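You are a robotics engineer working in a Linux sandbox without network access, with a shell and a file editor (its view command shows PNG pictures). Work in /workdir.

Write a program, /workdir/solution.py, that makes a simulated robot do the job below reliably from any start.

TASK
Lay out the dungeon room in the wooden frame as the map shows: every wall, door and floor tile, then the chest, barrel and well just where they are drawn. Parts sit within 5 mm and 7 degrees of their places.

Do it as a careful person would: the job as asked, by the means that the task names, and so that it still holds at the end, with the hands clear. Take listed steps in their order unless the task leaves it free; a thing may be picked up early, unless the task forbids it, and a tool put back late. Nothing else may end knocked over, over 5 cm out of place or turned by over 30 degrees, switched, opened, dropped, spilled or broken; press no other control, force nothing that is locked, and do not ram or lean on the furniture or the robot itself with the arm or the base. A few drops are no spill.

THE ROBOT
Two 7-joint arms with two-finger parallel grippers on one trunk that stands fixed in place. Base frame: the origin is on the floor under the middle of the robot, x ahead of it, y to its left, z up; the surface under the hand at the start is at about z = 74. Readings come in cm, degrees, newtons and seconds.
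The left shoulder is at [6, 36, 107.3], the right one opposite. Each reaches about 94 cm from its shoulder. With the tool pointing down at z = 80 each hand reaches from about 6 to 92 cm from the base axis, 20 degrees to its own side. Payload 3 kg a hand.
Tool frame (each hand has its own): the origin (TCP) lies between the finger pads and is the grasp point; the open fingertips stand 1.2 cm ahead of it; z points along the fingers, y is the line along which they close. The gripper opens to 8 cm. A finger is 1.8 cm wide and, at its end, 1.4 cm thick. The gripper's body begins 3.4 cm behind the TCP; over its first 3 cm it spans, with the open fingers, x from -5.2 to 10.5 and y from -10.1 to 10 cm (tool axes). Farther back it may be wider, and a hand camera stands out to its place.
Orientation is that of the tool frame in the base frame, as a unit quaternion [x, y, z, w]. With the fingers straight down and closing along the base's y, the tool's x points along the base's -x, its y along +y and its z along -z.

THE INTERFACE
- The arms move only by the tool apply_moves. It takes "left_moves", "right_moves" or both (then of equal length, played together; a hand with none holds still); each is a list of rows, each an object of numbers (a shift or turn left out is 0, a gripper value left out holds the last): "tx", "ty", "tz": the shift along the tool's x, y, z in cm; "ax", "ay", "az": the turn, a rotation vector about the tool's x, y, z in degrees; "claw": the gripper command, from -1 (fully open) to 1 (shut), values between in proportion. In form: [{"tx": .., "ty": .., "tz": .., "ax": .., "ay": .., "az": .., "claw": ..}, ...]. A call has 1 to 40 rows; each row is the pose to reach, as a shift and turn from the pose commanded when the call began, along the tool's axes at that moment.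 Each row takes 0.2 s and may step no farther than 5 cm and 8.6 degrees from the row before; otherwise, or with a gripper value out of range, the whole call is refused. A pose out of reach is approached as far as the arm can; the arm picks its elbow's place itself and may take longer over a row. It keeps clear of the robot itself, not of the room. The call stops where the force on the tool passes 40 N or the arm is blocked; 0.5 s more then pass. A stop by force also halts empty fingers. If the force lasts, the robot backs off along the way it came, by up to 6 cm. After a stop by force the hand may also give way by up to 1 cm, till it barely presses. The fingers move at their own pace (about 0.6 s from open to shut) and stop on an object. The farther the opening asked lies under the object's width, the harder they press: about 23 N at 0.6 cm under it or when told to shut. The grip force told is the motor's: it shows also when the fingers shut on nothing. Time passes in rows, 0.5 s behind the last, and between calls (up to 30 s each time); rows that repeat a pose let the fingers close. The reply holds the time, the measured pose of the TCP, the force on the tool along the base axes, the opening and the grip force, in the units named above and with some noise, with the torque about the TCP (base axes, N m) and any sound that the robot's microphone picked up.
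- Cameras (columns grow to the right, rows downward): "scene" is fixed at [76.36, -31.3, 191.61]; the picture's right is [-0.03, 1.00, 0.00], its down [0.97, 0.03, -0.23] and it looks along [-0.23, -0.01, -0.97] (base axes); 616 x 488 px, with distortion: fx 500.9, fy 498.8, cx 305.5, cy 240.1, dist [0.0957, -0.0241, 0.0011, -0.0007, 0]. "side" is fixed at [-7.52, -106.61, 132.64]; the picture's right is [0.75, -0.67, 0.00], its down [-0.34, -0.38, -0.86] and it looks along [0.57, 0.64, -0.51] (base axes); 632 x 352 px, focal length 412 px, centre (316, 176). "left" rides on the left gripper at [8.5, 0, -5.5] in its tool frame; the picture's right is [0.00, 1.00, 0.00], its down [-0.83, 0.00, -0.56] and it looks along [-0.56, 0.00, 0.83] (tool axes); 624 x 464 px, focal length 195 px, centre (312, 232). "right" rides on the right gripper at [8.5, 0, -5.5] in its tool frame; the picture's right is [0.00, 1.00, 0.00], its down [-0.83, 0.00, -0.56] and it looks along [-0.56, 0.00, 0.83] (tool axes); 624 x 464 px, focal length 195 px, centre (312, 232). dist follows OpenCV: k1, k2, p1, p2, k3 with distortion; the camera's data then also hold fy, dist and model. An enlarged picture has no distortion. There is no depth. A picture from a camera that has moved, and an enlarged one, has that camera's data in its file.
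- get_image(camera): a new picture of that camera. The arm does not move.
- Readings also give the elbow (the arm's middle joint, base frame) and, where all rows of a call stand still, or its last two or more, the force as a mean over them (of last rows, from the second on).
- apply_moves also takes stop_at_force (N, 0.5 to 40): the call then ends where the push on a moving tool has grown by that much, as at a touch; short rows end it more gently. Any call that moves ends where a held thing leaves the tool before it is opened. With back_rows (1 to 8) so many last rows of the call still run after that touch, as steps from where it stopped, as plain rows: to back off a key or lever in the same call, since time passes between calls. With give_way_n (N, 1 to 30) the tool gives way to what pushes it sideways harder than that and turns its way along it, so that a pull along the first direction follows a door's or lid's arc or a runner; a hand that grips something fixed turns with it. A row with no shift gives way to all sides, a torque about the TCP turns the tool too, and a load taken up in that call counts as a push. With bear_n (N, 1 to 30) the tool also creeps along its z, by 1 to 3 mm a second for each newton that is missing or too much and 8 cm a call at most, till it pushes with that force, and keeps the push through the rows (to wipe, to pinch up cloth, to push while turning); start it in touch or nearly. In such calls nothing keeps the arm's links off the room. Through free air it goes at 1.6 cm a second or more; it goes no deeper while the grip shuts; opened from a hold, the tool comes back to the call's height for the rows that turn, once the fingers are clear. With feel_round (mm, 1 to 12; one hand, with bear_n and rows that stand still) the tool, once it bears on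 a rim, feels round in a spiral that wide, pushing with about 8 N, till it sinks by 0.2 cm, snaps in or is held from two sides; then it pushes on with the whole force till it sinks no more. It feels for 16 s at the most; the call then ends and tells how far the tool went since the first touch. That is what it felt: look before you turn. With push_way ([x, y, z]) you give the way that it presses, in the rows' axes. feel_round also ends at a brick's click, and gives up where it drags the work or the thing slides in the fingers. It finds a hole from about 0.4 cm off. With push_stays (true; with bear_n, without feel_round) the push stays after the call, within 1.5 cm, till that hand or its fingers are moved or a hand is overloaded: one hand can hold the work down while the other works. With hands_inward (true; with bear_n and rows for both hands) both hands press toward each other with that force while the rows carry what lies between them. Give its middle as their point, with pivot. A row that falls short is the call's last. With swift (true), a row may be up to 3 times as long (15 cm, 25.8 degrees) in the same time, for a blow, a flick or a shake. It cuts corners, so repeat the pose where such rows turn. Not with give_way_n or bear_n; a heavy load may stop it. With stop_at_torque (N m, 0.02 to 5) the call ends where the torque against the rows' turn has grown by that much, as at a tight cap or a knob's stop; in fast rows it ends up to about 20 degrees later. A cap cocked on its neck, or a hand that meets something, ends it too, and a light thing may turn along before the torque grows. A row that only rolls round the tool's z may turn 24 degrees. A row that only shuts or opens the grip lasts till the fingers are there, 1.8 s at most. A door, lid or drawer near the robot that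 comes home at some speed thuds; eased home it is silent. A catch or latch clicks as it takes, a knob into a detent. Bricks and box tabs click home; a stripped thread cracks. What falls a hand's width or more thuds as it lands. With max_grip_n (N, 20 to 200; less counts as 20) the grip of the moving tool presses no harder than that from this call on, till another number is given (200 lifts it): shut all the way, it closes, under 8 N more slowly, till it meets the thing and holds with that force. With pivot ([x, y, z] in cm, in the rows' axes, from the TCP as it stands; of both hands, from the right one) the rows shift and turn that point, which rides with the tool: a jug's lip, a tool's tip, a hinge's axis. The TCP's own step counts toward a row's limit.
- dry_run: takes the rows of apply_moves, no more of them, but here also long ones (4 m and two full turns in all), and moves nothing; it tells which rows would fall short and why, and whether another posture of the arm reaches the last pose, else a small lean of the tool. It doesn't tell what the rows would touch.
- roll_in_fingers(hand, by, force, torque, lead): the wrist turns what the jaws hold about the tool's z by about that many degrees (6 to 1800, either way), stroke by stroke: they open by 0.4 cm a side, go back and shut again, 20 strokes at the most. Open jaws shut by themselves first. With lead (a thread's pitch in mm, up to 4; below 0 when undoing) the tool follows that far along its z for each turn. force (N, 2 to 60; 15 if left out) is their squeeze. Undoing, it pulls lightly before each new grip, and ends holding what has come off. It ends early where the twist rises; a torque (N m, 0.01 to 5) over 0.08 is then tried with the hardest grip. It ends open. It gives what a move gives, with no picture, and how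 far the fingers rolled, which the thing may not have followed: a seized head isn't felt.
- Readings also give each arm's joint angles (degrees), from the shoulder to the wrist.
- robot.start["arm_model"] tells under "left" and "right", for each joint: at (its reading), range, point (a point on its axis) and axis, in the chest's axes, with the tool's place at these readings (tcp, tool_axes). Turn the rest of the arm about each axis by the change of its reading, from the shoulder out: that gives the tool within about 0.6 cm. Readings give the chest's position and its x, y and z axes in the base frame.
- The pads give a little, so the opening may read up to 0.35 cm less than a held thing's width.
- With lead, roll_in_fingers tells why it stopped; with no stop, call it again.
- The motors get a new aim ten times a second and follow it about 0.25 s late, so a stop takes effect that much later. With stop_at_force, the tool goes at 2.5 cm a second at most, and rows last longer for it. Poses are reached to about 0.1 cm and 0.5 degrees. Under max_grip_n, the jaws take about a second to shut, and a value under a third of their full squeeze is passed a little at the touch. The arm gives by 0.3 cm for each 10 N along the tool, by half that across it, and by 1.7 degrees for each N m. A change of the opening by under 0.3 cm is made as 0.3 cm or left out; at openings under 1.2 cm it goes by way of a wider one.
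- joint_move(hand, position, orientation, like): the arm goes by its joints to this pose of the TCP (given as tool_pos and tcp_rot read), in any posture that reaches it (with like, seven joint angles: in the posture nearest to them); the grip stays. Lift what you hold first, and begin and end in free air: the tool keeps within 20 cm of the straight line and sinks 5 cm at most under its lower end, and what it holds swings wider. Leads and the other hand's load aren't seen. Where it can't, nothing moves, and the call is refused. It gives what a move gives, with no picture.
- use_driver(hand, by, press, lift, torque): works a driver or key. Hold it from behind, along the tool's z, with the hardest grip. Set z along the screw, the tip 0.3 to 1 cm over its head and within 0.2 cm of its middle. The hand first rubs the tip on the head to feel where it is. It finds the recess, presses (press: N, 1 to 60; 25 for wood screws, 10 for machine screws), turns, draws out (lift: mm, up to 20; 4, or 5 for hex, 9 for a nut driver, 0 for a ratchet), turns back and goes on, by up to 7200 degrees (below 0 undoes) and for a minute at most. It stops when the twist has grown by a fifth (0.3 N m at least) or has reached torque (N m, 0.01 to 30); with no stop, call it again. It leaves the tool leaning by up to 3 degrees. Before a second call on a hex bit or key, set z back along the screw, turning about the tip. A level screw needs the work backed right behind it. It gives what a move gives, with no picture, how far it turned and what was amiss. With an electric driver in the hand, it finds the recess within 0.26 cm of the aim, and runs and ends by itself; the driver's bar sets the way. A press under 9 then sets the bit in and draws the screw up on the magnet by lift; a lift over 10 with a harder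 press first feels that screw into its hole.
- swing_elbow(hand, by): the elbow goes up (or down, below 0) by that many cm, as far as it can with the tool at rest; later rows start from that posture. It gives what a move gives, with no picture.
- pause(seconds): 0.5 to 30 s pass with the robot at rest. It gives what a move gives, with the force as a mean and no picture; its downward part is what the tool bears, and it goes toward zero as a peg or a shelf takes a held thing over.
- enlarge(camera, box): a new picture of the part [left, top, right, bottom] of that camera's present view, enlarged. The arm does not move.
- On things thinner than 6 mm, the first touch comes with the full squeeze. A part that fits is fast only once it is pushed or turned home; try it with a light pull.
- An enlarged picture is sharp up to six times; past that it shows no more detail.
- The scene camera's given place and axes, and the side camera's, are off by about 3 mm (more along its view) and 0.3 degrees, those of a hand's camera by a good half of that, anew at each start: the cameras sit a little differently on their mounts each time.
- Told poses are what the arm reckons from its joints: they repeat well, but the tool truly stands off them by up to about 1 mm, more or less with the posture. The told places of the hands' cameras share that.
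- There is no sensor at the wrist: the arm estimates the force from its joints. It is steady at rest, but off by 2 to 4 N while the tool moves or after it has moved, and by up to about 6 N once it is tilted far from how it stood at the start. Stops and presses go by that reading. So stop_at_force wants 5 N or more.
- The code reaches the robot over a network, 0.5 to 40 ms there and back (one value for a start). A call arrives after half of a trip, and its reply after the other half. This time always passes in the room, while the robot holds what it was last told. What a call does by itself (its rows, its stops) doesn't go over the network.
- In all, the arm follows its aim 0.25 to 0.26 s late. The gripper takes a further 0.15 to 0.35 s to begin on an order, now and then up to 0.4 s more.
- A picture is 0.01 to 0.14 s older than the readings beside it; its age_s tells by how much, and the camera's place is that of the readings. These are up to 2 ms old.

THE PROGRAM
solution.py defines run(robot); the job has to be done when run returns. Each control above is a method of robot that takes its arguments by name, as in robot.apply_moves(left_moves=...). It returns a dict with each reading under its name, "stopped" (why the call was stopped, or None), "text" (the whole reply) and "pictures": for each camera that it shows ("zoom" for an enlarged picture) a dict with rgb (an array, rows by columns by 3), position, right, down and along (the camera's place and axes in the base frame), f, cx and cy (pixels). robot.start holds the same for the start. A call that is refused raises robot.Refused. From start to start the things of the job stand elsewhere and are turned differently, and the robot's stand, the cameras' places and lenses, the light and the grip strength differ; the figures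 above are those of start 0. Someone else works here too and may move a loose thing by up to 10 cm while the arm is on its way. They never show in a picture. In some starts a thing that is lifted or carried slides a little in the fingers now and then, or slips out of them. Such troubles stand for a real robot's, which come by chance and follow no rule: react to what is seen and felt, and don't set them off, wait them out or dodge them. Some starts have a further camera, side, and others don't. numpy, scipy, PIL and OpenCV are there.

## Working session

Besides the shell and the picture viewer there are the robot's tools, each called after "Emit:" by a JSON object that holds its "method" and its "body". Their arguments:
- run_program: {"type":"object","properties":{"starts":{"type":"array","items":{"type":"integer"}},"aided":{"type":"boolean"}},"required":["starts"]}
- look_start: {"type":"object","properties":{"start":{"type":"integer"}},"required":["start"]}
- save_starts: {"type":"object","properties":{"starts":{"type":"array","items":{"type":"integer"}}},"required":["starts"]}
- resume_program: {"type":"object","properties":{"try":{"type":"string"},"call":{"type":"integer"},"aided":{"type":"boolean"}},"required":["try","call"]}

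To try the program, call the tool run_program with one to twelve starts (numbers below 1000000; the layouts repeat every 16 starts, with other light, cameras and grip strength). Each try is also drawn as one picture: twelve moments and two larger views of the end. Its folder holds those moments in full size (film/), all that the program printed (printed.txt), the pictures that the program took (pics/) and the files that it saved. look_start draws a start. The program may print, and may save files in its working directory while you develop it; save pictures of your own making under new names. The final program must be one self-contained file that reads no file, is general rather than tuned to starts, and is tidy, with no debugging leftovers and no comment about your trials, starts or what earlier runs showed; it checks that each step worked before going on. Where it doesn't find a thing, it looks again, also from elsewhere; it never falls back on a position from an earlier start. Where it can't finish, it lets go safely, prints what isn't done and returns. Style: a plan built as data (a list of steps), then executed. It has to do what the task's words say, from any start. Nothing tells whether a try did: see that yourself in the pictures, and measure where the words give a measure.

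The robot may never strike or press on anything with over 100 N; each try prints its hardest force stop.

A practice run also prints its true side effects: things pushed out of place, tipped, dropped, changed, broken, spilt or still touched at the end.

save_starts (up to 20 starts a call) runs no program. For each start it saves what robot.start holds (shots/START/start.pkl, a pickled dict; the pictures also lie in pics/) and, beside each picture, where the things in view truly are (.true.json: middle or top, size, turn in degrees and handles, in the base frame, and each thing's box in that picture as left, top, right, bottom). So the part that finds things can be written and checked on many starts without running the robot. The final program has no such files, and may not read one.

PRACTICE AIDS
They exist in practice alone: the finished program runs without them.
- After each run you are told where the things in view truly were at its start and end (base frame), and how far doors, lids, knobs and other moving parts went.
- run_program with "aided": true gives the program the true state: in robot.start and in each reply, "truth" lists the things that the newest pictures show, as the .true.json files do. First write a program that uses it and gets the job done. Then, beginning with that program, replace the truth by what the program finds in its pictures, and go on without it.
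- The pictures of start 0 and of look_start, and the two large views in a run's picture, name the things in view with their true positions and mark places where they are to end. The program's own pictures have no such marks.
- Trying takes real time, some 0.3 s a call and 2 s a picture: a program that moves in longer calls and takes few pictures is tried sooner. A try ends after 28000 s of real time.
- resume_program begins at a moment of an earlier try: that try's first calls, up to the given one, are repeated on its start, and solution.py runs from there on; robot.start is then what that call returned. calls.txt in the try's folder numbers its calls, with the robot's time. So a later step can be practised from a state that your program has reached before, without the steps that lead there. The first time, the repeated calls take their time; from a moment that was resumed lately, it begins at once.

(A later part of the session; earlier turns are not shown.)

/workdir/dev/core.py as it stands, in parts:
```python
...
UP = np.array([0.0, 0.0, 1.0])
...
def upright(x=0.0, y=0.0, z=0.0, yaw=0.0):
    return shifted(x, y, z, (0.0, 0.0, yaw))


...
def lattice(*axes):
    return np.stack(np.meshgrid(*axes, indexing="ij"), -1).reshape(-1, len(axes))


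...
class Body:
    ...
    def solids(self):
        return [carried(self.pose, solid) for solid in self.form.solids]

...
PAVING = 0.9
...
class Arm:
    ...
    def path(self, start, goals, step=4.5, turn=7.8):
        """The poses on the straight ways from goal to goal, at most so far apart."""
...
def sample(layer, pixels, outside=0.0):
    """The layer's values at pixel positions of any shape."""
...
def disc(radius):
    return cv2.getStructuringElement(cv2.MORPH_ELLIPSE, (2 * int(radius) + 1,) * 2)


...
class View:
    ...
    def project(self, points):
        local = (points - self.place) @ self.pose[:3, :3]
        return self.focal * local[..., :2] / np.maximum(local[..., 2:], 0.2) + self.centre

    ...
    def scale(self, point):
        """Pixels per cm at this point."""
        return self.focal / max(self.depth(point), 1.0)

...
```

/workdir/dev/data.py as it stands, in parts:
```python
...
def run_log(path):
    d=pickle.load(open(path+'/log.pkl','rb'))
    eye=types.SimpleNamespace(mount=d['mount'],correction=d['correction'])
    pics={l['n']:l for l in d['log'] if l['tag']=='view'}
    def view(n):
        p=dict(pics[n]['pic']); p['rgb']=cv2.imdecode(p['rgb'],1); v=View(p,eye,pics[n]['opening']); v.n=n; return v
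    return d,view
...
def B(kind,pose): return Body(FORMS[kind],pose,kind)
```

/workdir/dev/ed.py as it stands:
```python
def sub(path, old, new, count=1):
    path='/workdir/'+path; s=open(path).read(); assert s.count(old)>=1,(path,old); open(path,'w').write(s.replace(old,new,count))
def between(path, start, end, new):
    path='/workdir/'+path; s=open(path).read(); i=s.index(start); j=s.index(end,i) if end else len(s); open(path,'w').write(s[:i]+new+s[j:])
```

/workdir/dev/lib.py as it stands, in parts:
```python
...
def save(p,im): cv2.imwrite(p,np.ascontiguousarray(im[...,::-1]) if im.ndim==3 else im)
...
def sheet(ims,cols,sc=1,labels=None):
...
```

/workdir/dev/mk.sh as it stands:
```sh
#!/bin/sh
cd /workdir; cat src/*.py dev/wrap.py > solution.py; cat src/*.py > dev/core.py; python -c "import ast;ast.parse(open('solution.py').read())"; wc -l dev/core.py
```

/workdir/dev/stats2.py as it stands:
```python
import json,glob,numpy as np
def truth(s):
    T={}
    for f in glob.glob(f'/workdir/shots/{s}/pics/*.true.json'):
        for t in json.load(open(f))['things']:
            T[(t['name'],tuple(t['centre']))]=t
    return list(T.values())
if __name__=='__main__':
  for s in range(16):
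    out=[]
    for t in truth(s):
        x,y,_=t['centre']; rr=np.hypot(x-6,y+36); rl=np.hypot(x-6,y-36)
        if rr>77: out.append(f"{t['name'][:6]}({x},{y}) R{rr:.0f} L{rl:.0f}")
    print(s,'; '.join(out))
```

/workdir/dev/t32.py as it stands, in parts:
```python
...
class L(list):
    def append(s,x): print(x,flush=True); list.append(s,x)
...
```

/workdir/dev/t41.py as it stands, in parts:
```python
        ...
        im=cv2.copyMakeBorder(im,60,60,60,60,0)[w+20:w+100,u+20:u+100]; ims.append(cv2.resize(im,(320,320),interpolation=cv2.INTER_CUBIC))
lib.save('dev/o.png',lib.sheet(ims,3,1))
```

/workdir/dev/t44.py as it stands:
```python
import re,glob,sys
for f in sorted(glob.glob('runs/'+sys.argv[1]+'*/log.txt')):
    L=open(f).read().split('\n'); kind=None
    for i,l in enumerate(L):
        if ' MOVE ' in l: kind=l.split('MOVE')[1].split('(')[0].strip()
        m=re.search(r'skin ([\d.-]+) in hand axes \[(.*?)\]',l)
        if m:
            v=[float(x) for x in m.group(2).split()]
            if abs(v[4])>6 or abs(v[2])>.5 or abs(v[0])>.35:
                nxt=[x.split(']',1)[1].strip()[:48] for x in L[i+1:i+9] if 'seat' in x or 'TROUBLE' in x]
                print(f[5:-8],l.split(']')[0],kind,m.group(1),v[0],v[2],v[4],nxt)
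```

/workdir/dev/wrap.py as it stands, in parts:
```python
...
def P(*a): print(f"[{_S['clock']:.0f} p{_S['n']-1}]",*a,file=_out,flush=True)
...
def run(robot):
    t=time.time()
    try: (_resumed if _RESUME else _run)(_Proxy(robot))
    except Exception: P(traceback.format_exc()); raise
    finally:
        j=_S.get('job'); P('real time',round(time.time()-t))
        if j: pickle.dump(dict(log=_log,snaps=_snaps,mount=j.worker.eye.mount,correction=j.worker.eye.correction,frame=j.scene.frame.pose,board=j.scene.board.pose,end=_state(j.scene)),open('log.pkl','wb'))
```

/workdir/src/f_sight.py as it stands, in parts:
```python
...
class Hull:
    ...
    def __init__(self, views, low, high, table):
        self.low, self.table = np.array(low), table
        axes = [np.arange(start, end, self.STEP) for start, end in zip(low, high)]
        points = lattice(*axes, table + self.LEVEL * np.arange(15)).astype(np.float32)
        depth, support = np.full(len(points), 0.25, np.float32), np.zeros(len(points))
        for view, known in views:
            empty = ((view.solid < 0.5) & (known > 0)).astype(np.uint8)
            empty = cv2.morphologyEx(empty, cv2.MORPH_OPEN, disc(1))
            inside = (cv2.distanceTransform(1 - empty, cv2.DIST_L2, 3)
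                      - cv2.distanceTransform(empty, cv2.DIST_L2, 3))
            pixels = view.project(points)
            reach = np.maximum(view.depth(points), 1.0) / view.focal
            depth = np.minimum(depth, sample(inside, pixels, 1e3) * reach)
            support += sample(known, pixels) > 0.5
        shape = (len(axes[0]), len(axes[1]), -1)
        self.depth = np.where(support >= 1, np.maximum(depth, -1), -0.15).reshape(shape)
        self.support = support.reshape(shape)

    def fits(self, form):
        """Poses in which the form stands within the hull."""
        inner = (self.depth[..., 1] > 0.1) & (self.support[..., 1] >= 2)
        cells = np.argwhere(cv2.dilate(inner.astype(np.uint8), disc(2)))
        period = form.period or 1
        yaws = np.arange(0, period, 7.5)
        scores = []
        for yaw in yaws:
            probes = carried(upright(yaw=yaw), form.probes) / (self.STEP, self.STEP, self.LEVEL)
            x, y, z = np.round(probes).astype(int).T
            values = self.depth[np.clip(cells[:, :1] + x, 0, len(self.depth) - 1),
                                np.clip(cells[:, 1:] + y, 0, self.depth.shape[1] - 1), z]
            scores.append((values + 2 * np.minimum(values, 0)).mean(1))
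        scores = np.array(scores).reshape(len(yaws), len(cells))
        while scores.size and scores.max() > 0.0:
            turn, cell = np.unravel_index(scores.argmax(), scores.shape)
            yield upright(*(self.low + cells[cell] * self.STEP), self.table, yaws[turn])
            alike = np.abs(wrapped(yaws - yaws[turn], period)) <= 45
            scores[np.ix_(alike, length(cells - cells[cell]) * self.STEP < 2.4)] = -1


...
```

```bash
cd /workdir && grep -n "\.rgb" src/*.py dev/wrap.py | cut -c1-170; cat > /tmp/e.py <<'EOF'
import sys; sys.path.insert(0,'dev')
from ed import *
between('src/f_sight.py','        points = lattice(*axes, table + self.LEVEL','    def fits(self, form):','''XX''') if False else None
s=open('src/f_sight.py').read()
i=s.index('        points = lattice(*axes, table + self.LEVEL'); j=s.index('    def fits(self, form):')
s=s[:i]+'''        ground = lattice(*axes, [table]).reshape(len(axes[0]), len(axes[1]), 3)
        depth = np.full((*ground.shape[:2], 15), 0.25, np.float32)
        self.support = np.zeros(depth.shape, np.uint8)
        for view, known in views:
            empty = ((view.solid < 0.5) & (known > 0)).astype(np.uint8)
            empty = cv2.morphologyEx(empty, cv2.MORPH_OPEN, disc(1))
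            inside = (cv2.distanceTransform(1 - empty, cv2.DIST_L2, 3)
                      - cv2.distanceTransform(empty, cv2.DIST_L2, 3))
            for z in range(depth.shape[2]):
                points = ground + z * self.LEVEL * UP
                pixels, reach = view.project(points), np.maximum(view.depth(points), 1.0) / view.focal
                depth[..., z] = np.minimum(depth[..., z], sample(inside, pixels, 1e3) * reach)
                self.support[..., z] += sample(known, pixels) > 0.5
        self.depth = np.where(self.support >= 1, np.maximum(depth, -1), -0.15)

'''+s[j:]
open('src/f_sight.py','w').write(s)
EOF
python /tmp/e.py; python dev/t46.py
```

```text
src/d_view.py:40:        self.rgb = np.asarray(picture["rgb"], np.float32)
src/d_view.py:41:        self.size = np.array(self.rgb.shape[1::-1])
src/d_view.py:76:        mask = np.zeros(self.rgb.shape[:2], np.uint8)
src/d_view.py:92:        return np.log(blurred(self.rgb, 0.8) + 6).transpose(2, 0, 1).copy()
src/e_frame.py:36:    steps, values = view.across(view.rgb[..., 0].copy(), pixels, normals, np.abs(span).max() + 5)
src/e_frame.py:133:    rgb = sample(view.rgb, pixels) + 6
dev/wrap.py:25:    _log.append(dict(tag='view',n=v.n,opening=v.opening,pic=dict(rgb=cv2.imencode('.png',v.rgb.astype(np.uint8))[1],f=v.focal,cx=v.centre[0]+.5,cy=v.centre
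import peak 97 now 97 2.6
log peak 107 now 108 2.6
views peak 285 now 285 4.6
hull peak 294 now 284 7.7
recognise peak 329 now 329 26.0
[('corner', [55.01, -16.52]), ('door corner', [38.49, -55.76]), ('door', [48.68, -57.48]), ('wall', [58.08, -63.7]), ('wall', [36.28, -10.33]), ('corner', [59.02, -73.37]), ('wall', [59.11, -6.1]), ('flagstone', [30.6, -31.62]), ('flagstone', [45.19, -5.9]), ('corner', [63.94, -83.88]), ('door', [42.28, 6.15]), ('grate', [39.78, -23.88]), ('wall', [74.81, -7.78]), ('wall', [67.46, -54.09]), ('flagstone', [45.4, -70.72]), ('wall', [64.58, -21.06]), ('well', [87.99, -64.25]), ('chest', [38.57, -16.81]), ('barrel', [48.58, -78.93])]
```

```bash
cd /workdir && grep -n "TROUBLE\|seat False\|REFUSED\|SHORT\|UNWIND\|dry run" runs/025*/log.txt | cut -c10-200; python dev/t44.py 025
```

```text
start48/log.txt:55:[263 p58] TROUBLE the wall is not where it was seen [ 42.39 -37.54  75.69]
start48/log.txt:115:[430 p97] TROUBLE the wall slipped out of the fingers [ 52.11 -16.35  77.81]
start48/log.txt:135:[506 p116] TROUBLE the wall slipped out of the fingers [ 51.07 -41.5   78.79]
start48/log.txt:143:[554 p128] TROUBLE the wall slipped out of the fingers [ 42.36 -34.81  82.52]
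start48/log.txt:152:[610 p140] TROUBLE the wall is let go on its edge or side [ 37.73 -26.92  77.15]
start48/log.txt:216:[802 p178] TROUBLE the corner slipped out of the fingers [ 39.42 -15.17  77.48]
start51/log.txt:37:[195 p39] TROUBLE something by the flagstone has moved [ 73.95 -15.67  75.06]
start52/log.txt:30:[182 p36] TROUBLE the flagstone has shifted too far in the fingers
start52/log.txt:33:[187 p36] TROUBLE the flagstone slipped out of the fingers [ 48.84 -67.18  76.2 ]
start52/log.txt:139:[477 p108] TROUBLE the door is not where it was seen [53.02  8.97 75.74]
start57/log.txt:167:[542 p114] TROUBLE there is no free way for the hand
start58/log.txt:18:[136 p28] TROUBLE the grate was not between the fingers [ 39.73 -23.9   74.38]
start58/log.txt:63:[321 p70] TROUBLE the well was dragged, as it could not be taken where it lay [ 80.95 -68.2   75.06]
start58/log.txt:75:[367 p84] TROUBLE the wall slipped out of the fingers [ 68.76 -52.73  78.77]
start58/log.txt:155:[578 p133] TROUBLE the door slipped out of the fingers [ 45.94 -11.08  77.26]
start59/log.txt:149:[488 p104] TROUBLE the door corner slipped out of the fingers [ 71.1  -26.12  79.07]
start63/log.txt:55:[311 p60] TROUBLE the barrel was dragged, as it could not be taken where it lay [ 81.34 -66.5   75.47]
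start63/log.txt:66:[374 p73] TROUBLE the barrel is let go on its edge or side [ 35.89 -64.86  75.15]
start63/log.txt:77:[428 p86] TROUBLE the barrel is let go on its edge or side [ 29.83 -66.49  75.65]
025_start48 [781 p174 door corner 0.58 -0.02 1.31 -0.35 ['seat True [-0.03 -0.02  0.03 -0.72  0.33 -0.22] ']
025_start52 [180 p36 flagstone 0.67 -0.04 1.46 27.72 ['TROUBLE the flagstone has shifted too far in the', 'TROUBLE the flagstone slipped out of the fingers']
025_start53 [342 p75 wall 0.84 0.13 1.36 0.3 ['seat True [-0.04  0.01  0.11  0.11  0.15  0.2 ] ']
025_start59 [539 p119 door corner 0.42 -0.03 0.87 -11.13 ['seat True [-0.11 -0.08  0.1  -1.1   0.13 -0.06] ']
025_start59 [563 p124 corner 0.79 0.81 1.32 -0.24 ['seat True [-0.17 -0.02  0.03 -0.06  0.49 -0.1 ] ']
```

```bash
cd /workdir && sed -n 12,30p runs/025_start58/log.txt | cut -c1-220; echo; sed -n 160,175p runs/025_start57/log.txt | cut -c1-220; echo; sed -n 26,42p runs/025_start52/log.txt | cut -c1-220; grep -n -B6 -A8 "not between" runs/023_start29/log.txt | cut -c1-220
```

```text
[126 p27]   skin 0.75 in hand axes [-0.02 -0.05 -0.    0.   -0.    0.28] at [ 2.6   2.56 -0.    0.   -0.    0.  ]
[126 p27] STEP #2 the grate at (2.5, -2.5) j [-22.  29.  23.] off [-0.07 -0.06 -0.02]
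[126 p27]  MOVE grate (39.8,-23.9,74.1 y-8 t0) hand [ 0. -0. 82.] -> (63.7,-39.6,75.0 y0 t0) [ 0.  0. 90.] w5.08 c0.0 s0,0 way0.6 
[130 p28]   fit 0.96 moved [ 0.05 -0.01 -0.33]
[134 p28]   STOP stopped in row 5 (right hand): the force on the tool changed by as much as was asked; the commanded pose now l [ 39.83 -23.93  76.1 ] [0.1, 1.9, 2.0] 6.19
[134 p28]   grip 6.18 -> 6.23 0.4 [0.1, 1.4, 1.3]
[136 p28] TROUBLE the grate was not between the fingers [ 39.73 -23.9   74.38]
[136 p28] STEP #3 recovering j [-20.   2.  38.] off [-0.11 -0.03 -0.01]
[164 p40]   through []
[164 p40]  REVISE 3s at [ 39.7 -23.9  74.4] [29, 33, 37] ['grate(39.8,-23.9,74.1 y-8 t0)->(33.4,-23.3,74.1 y-8 t0)'] lost []
[164 p40] STEP #4 the grate at (2.5, -2.5) j [  8. -14.  16.] off [ 0.03 -0.03  0.01]
[164 p40]  MOVE grate (33.4,-23.3,74.1 y-8 t0) hand [ 0. -0. 82.] -> (63.7,-39.6,75.0 y0 t0) [ 0.  0. 90.] w5.08 c0.0 s0,0 way0.6 
[174 p41]   fit 0.97 moved [-0.03 -0.01  0.23]
[180 p41]   grip 0 -> 4.97 24.7 [1.6, 2.7, 2.0]
[180 p42]   fit 0.96 moved [ 0.06  0.05 -0.04]
[185 p43]   skin 0.94 in hand axes [ 0.   -0.    0.    0.   -0.18 -0.  ] at [ 3.08 -2.94  1.9  -0.05  0.08 -0.05]
[190 p44]   skin 0.95 in hand axes [ 0.   -0.    0.    0.    0.07 -0.  ] at [ 2.56 -2.6   0.01 -0.01  0.07 -0.05]
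[190 p44]   seat True [ 0.03 -0.07  0.01 -0.01  0.07 -0.05] [2.1, 2.3, 1.0]
[193 p44]   grip 5.88 -> 5.87 0.1 [2.2, 2.3, -1.2]

[532 p111]   grip 1.86 -> 1.87 0.0 [-1.1, -1.4, -1.6]
[533 p112]   skin 0.61 in hand axes [ 0.04 -0.01 -0.    0.   -0.    0.47] at [-7.64 -7.66  0.    0.    0.   89.66]
[533 p112] STEP #22 the corner at (-7.6, 7.6) j [  6.  14. -15.] off [-0.06  0.05  0.01]
[533 p112]  MOVE corner (65.7,-82.7,74.1 y-102 t0) hand [ -0.  -0. -12.] -> (53.6,-29.4,75.0 y-0 t0) [ 0. -0. 90.] w1.06 c0.0 s0,0 way0.0 
[538 p113]   fit 1.00 moved [0.08 0.03 0.25]
[542 p113]   grip 0 -> 1.08 45.2 [-0.6, -0.9, -1.4]
[542 p114]   fit 0.99 moved [-0.02  0.02 -0.08]
[542 p114] TROUBLE there is no free way for the hand
[542 p114] STEP #23 recovering j [-34.  56.  -4.] off [-0.02 -0.    0.02]
[549 p114]   grip 1.86 -> 1.87 0.0 [-0.5, -1.7, -1.2]
[550 p115]   fit 1.00 moved [ 0.11  0.06 -0.38]
[550 p115] STEP #24 the corner at (-7.6, 7.6) j [-38.  42.  -2.] off [-0.   -0.01 -0.01]
[550 p115]  MOVE corner (59.2,-81.6,74.1 y-90 t0) hand [ 0. -0. 90.] -> (53.6,-29.4,75.0 y-0 t0) [  0.   0. 180.] w1.06 c0.0 s0,0 way0.0 
[554 p116]   fit 0.99 moved [0.01 0.05 0.49]
[558 p116]   grip 0 -> 1.08 44.7 [0.4, -1.4, -0.4]
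[558 p117]   fit 1.00 moved [-0.01 -0.02 -0.34]

[170 p34]   fit 0.97 moved [ 0.07  0.11 -0.3 ]
[176 p34]   grip 0 -> 4.99 31.1 [0.0, 0.1, 0.6]
[176 p35]   fit 0.95 moved [ 0.06 -0.08 -0.17]
[180 p36]   skin 0.67 in hand axes [-0.04 -0.    1.46 -0.   27.72 -0.  ] at [-3.55  3.01  0.71 21.44 21.72 87.94]
[182 p36] TROUBLE the flagstone has shifted too far in the fingers
[182 p36] STEP #4 recovering j [-6. 27.  7.] off [-0.02  0.03  0.03]
[187 p36]   STOP stopped in row 20 (right hand): the held thing left the tool; the commanded pose is now the measured one [ 48.2  -66.73  78.55] [0.8, 0.0, -1.2] 2.97
[187 p36] TROUBLE the flagstone slipped out of the fingers [ 48.84 -67.18  76.2 ]
[187 p36] STEP #5 recovering j [-35.  31.  -6.] off [-0.02  0.03  0.03]
[213 p48]   through []
[213 p48]  REVISE 3s at [ 48.8 -67.2  76.2] [37, 41, 45] ['flagstone(48.9,-67.1,75.9 y60 t0)->(49.7,-63.9,74.1 y154 t0)'] lost []
[213 p48] STEP #6 the flagstone at (-2.5, 2.5) j [-63.  15.  25.] off [-0.03  0.1   0.  ]
[213 p48]  MOVE flagstone (49.7,-63.9,74.1 y154 t0) hand [ -0.  -0. -26.] -> (58.6,-34.5,75.0 y180 t0) [-0. -0. -0.] w5.08 c0.0 s0,0 way0.6 
[222 p49]   fit 0.97 moved [ 0.05 -0.03 -0.61]
[228 p49]   grip 0 -> 4.99 31.1 [-0.3, -0.5, -0.8]
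[228 p50]   fit 0.95 moved [-0.04 -0.05  0.16]
[233 p51]   skin 0.81 in hand axes [ 0.    0.   -0.01 -0.   -0.09  0.  ] at [ -2.9    2.99   2.05  -0.42  -0.04 179.76]
34-[263 p39]   skin 0.85 in hand axes [-0.    0.    0.    0.   -0.   -0.11] at [-2.49  2.62  0.   -0.    0.    0.08]
35-[263 p39] STEP #4 the flagstone at (-2.5, -2.5) j [-2. 22.  3.] off [ 0.01 -0.02  0.01]
36-[263 p39]  MOVE flagstone (73.2,-58.0,74.1 y-7 t0) hand [ 1.  7. -7.] -> (58.7,-41.8,75.0 y-0 t0) [ 0.  7. -0.] w5.08 c1.0 s0,0 way0.6 
37-[270 p40]   fit 0.98 moved [-0.03  0.03  0.02]
38-[276 p40]   grip 0 -> 0.0 22.1 [-0.3, 1.5, 1.0]
39-[277 p40]   grip 6.18 -> 6.12 0.0 [-0.1, 1.5, 1.0]
40:[279 p40] TROUBLE the flagstone was not between the fingers [ 73.04 -58.01  74.37]
41-[279 p40] STEP #5 recovering j [-16.  51.  -2.] off [-0.   -0.01  0.  ]
42-[309 p52]   through []
43-[309 p52]  REVISE 10s at [ 73.  -58.   74.4] [41, 45, 49] ['flagstone(73.1,-58.0,74.1 y-7 t0)->(72.1,-65.9,74.1 y-97 t0)'] lost []
44-[309 p52] STEP #6 the flagstone at (-2.5, -2.5) j [-33.  41.  17.] off [ 0.09 -0.08  0.02]
45-[309 p52]  MOVE flagstone (72.1,-65.9,74.1 y-97 t0) hand [-0. -0. -7.] -> (58.7,-41.8,75.0 y-90 t0) [-0. -0. -0.] w5.08 c0.0 s0,0 way0.6 
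46-[321 p53]   fit 1.00 moved [ 0.04 -0.02 -0.39]
47-[328 p53]   grip 0 -> 5.0 28.2 [-0.4, 0.3, 0.6]
48-[328 p54]   fit 0.91 moved [ 0.07  0.   -0.33]
```

```bash
cd /workdir && cat > /tmp/e.py <<'EOF'
import sys; sys.path.insert(0,'dev')
from ed import *
sub('dev/wrap.py',"P('real time',round(time.time()-t))","P('real time',round(time.time()-t),'peak MB',__import__('resource').getrusage(0).ru_maxrss//1024)")
EOF
python /tmp/e.py; cat > dev/t47.py <<'EOF'
from data import *
ims=[]
for path in sorted(glob.glob('runs/'+sys.argv[1]+'*')):
    try: d,view=run_log(path)
    except Exception: continue
    l=[l for l in d['log'] if l['tag']=='revise'][-1]
    v=view(l['views'][int(sys.argv[2])]); F=d['frame']
    bs=[B(k,F@upright(x,y,PAVING,yaw)) for k,x,y,yaw in (('chest',2.585,2.585,90),('barrel',-2.585,2.585,0),('well',-2.585,-2.585,0))]
    c=v.project(F[:3,3]+1.5*UP); s=v.scale(F[:3,3]); r=6.2*s; k=400/(2*r)
    M=np.array([[k,0,200-k*c[0]],[0,k,200-k*c[1]]])
    im=cv2.warpAffine((v.rgb*1.3).clip(0,255).astype(np.uint8),M,(400,400),flags=cv2.INTER_CUBIC)
    for b in bs:
        px=v.project(b.solids[0])@M[:,:2].T+M[:,2]
        cv2.polylines(im,[np.round(cv2.convexHull(np.float32(px))*16).astype(np.int32)],True,(255,255,0),1,cv2.LINE_AA,4)
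    cv2.putText(im,path[9:],(4,18),0,.6,(0,255,255),2); cv2.line(im,(5,390),(5+int(0.5*s*k),390),(0,255,255),3)
    ims.append(im)
lib.save('dev/o.png',lib.sheet(ims,4,1))
EOF
python dev/t47.py 025 1
```

```text
(no output)
```

View /workdir/dev/o.png

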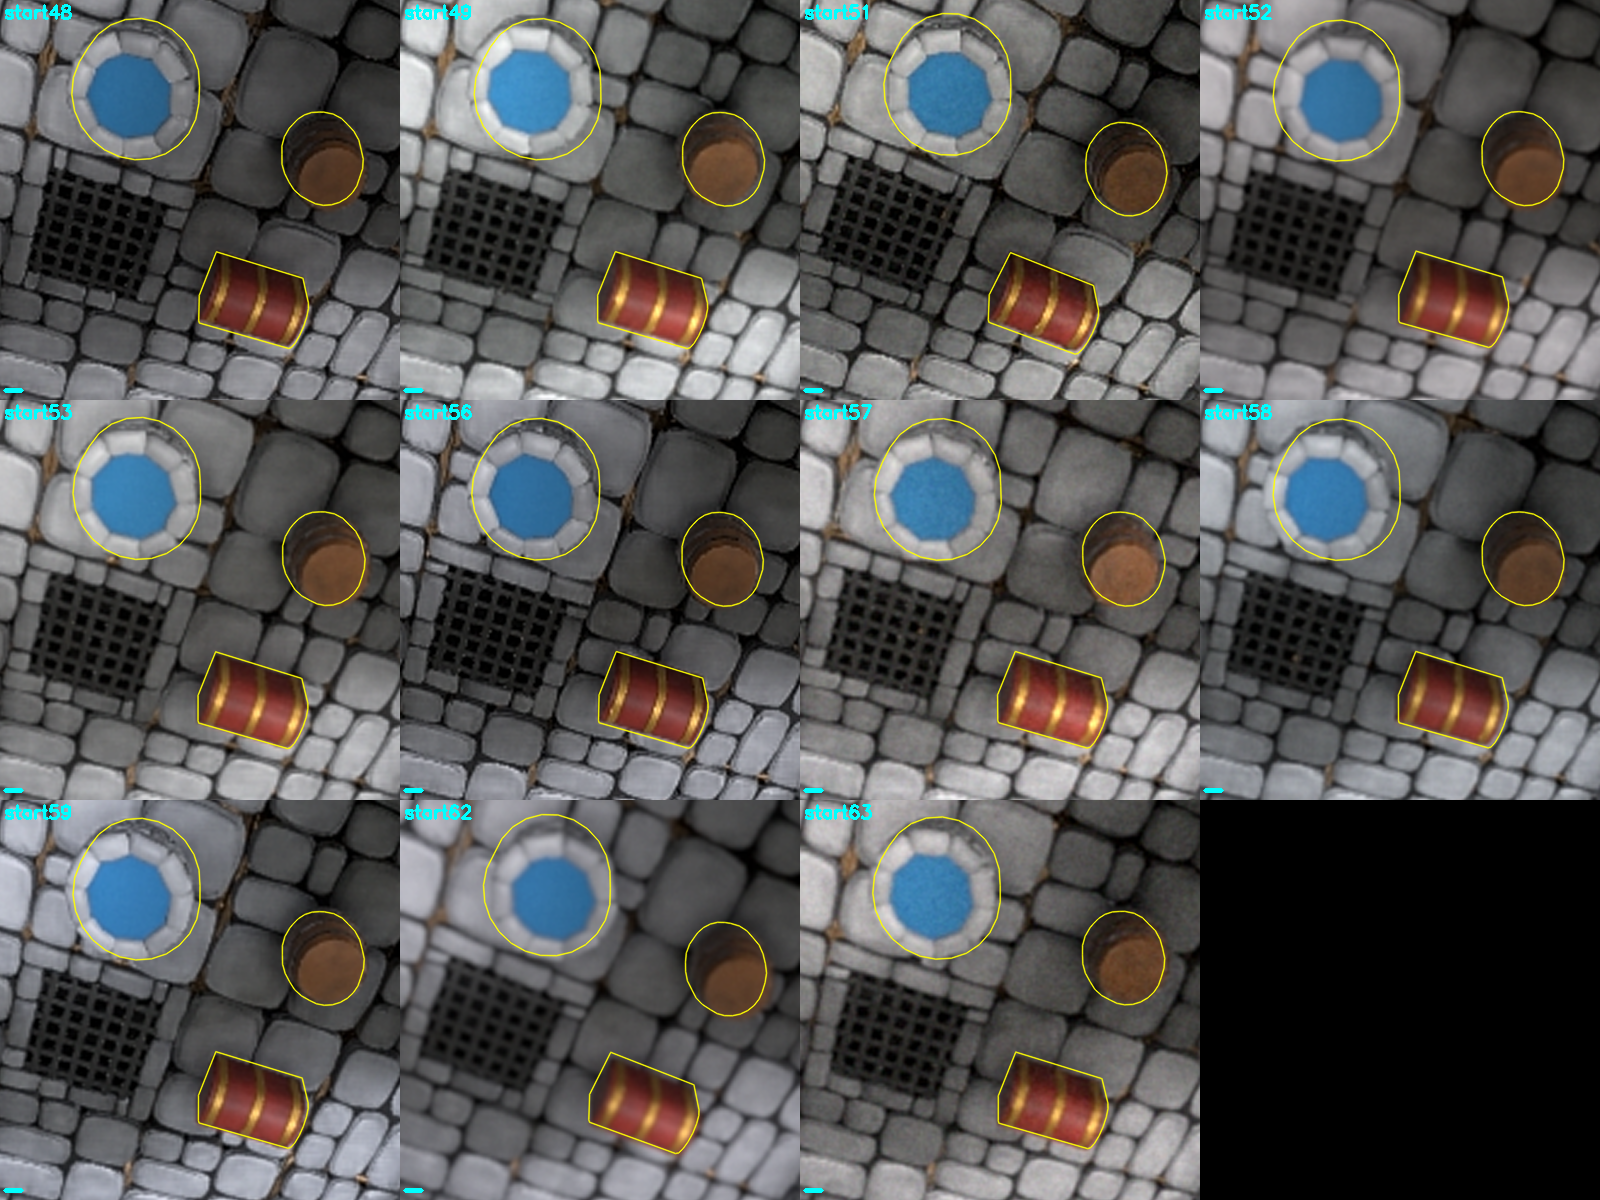

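```bash
cd /workdir && dev/mk.sh && python -c "import solution"
```

```text
2553 dev/core.py
```

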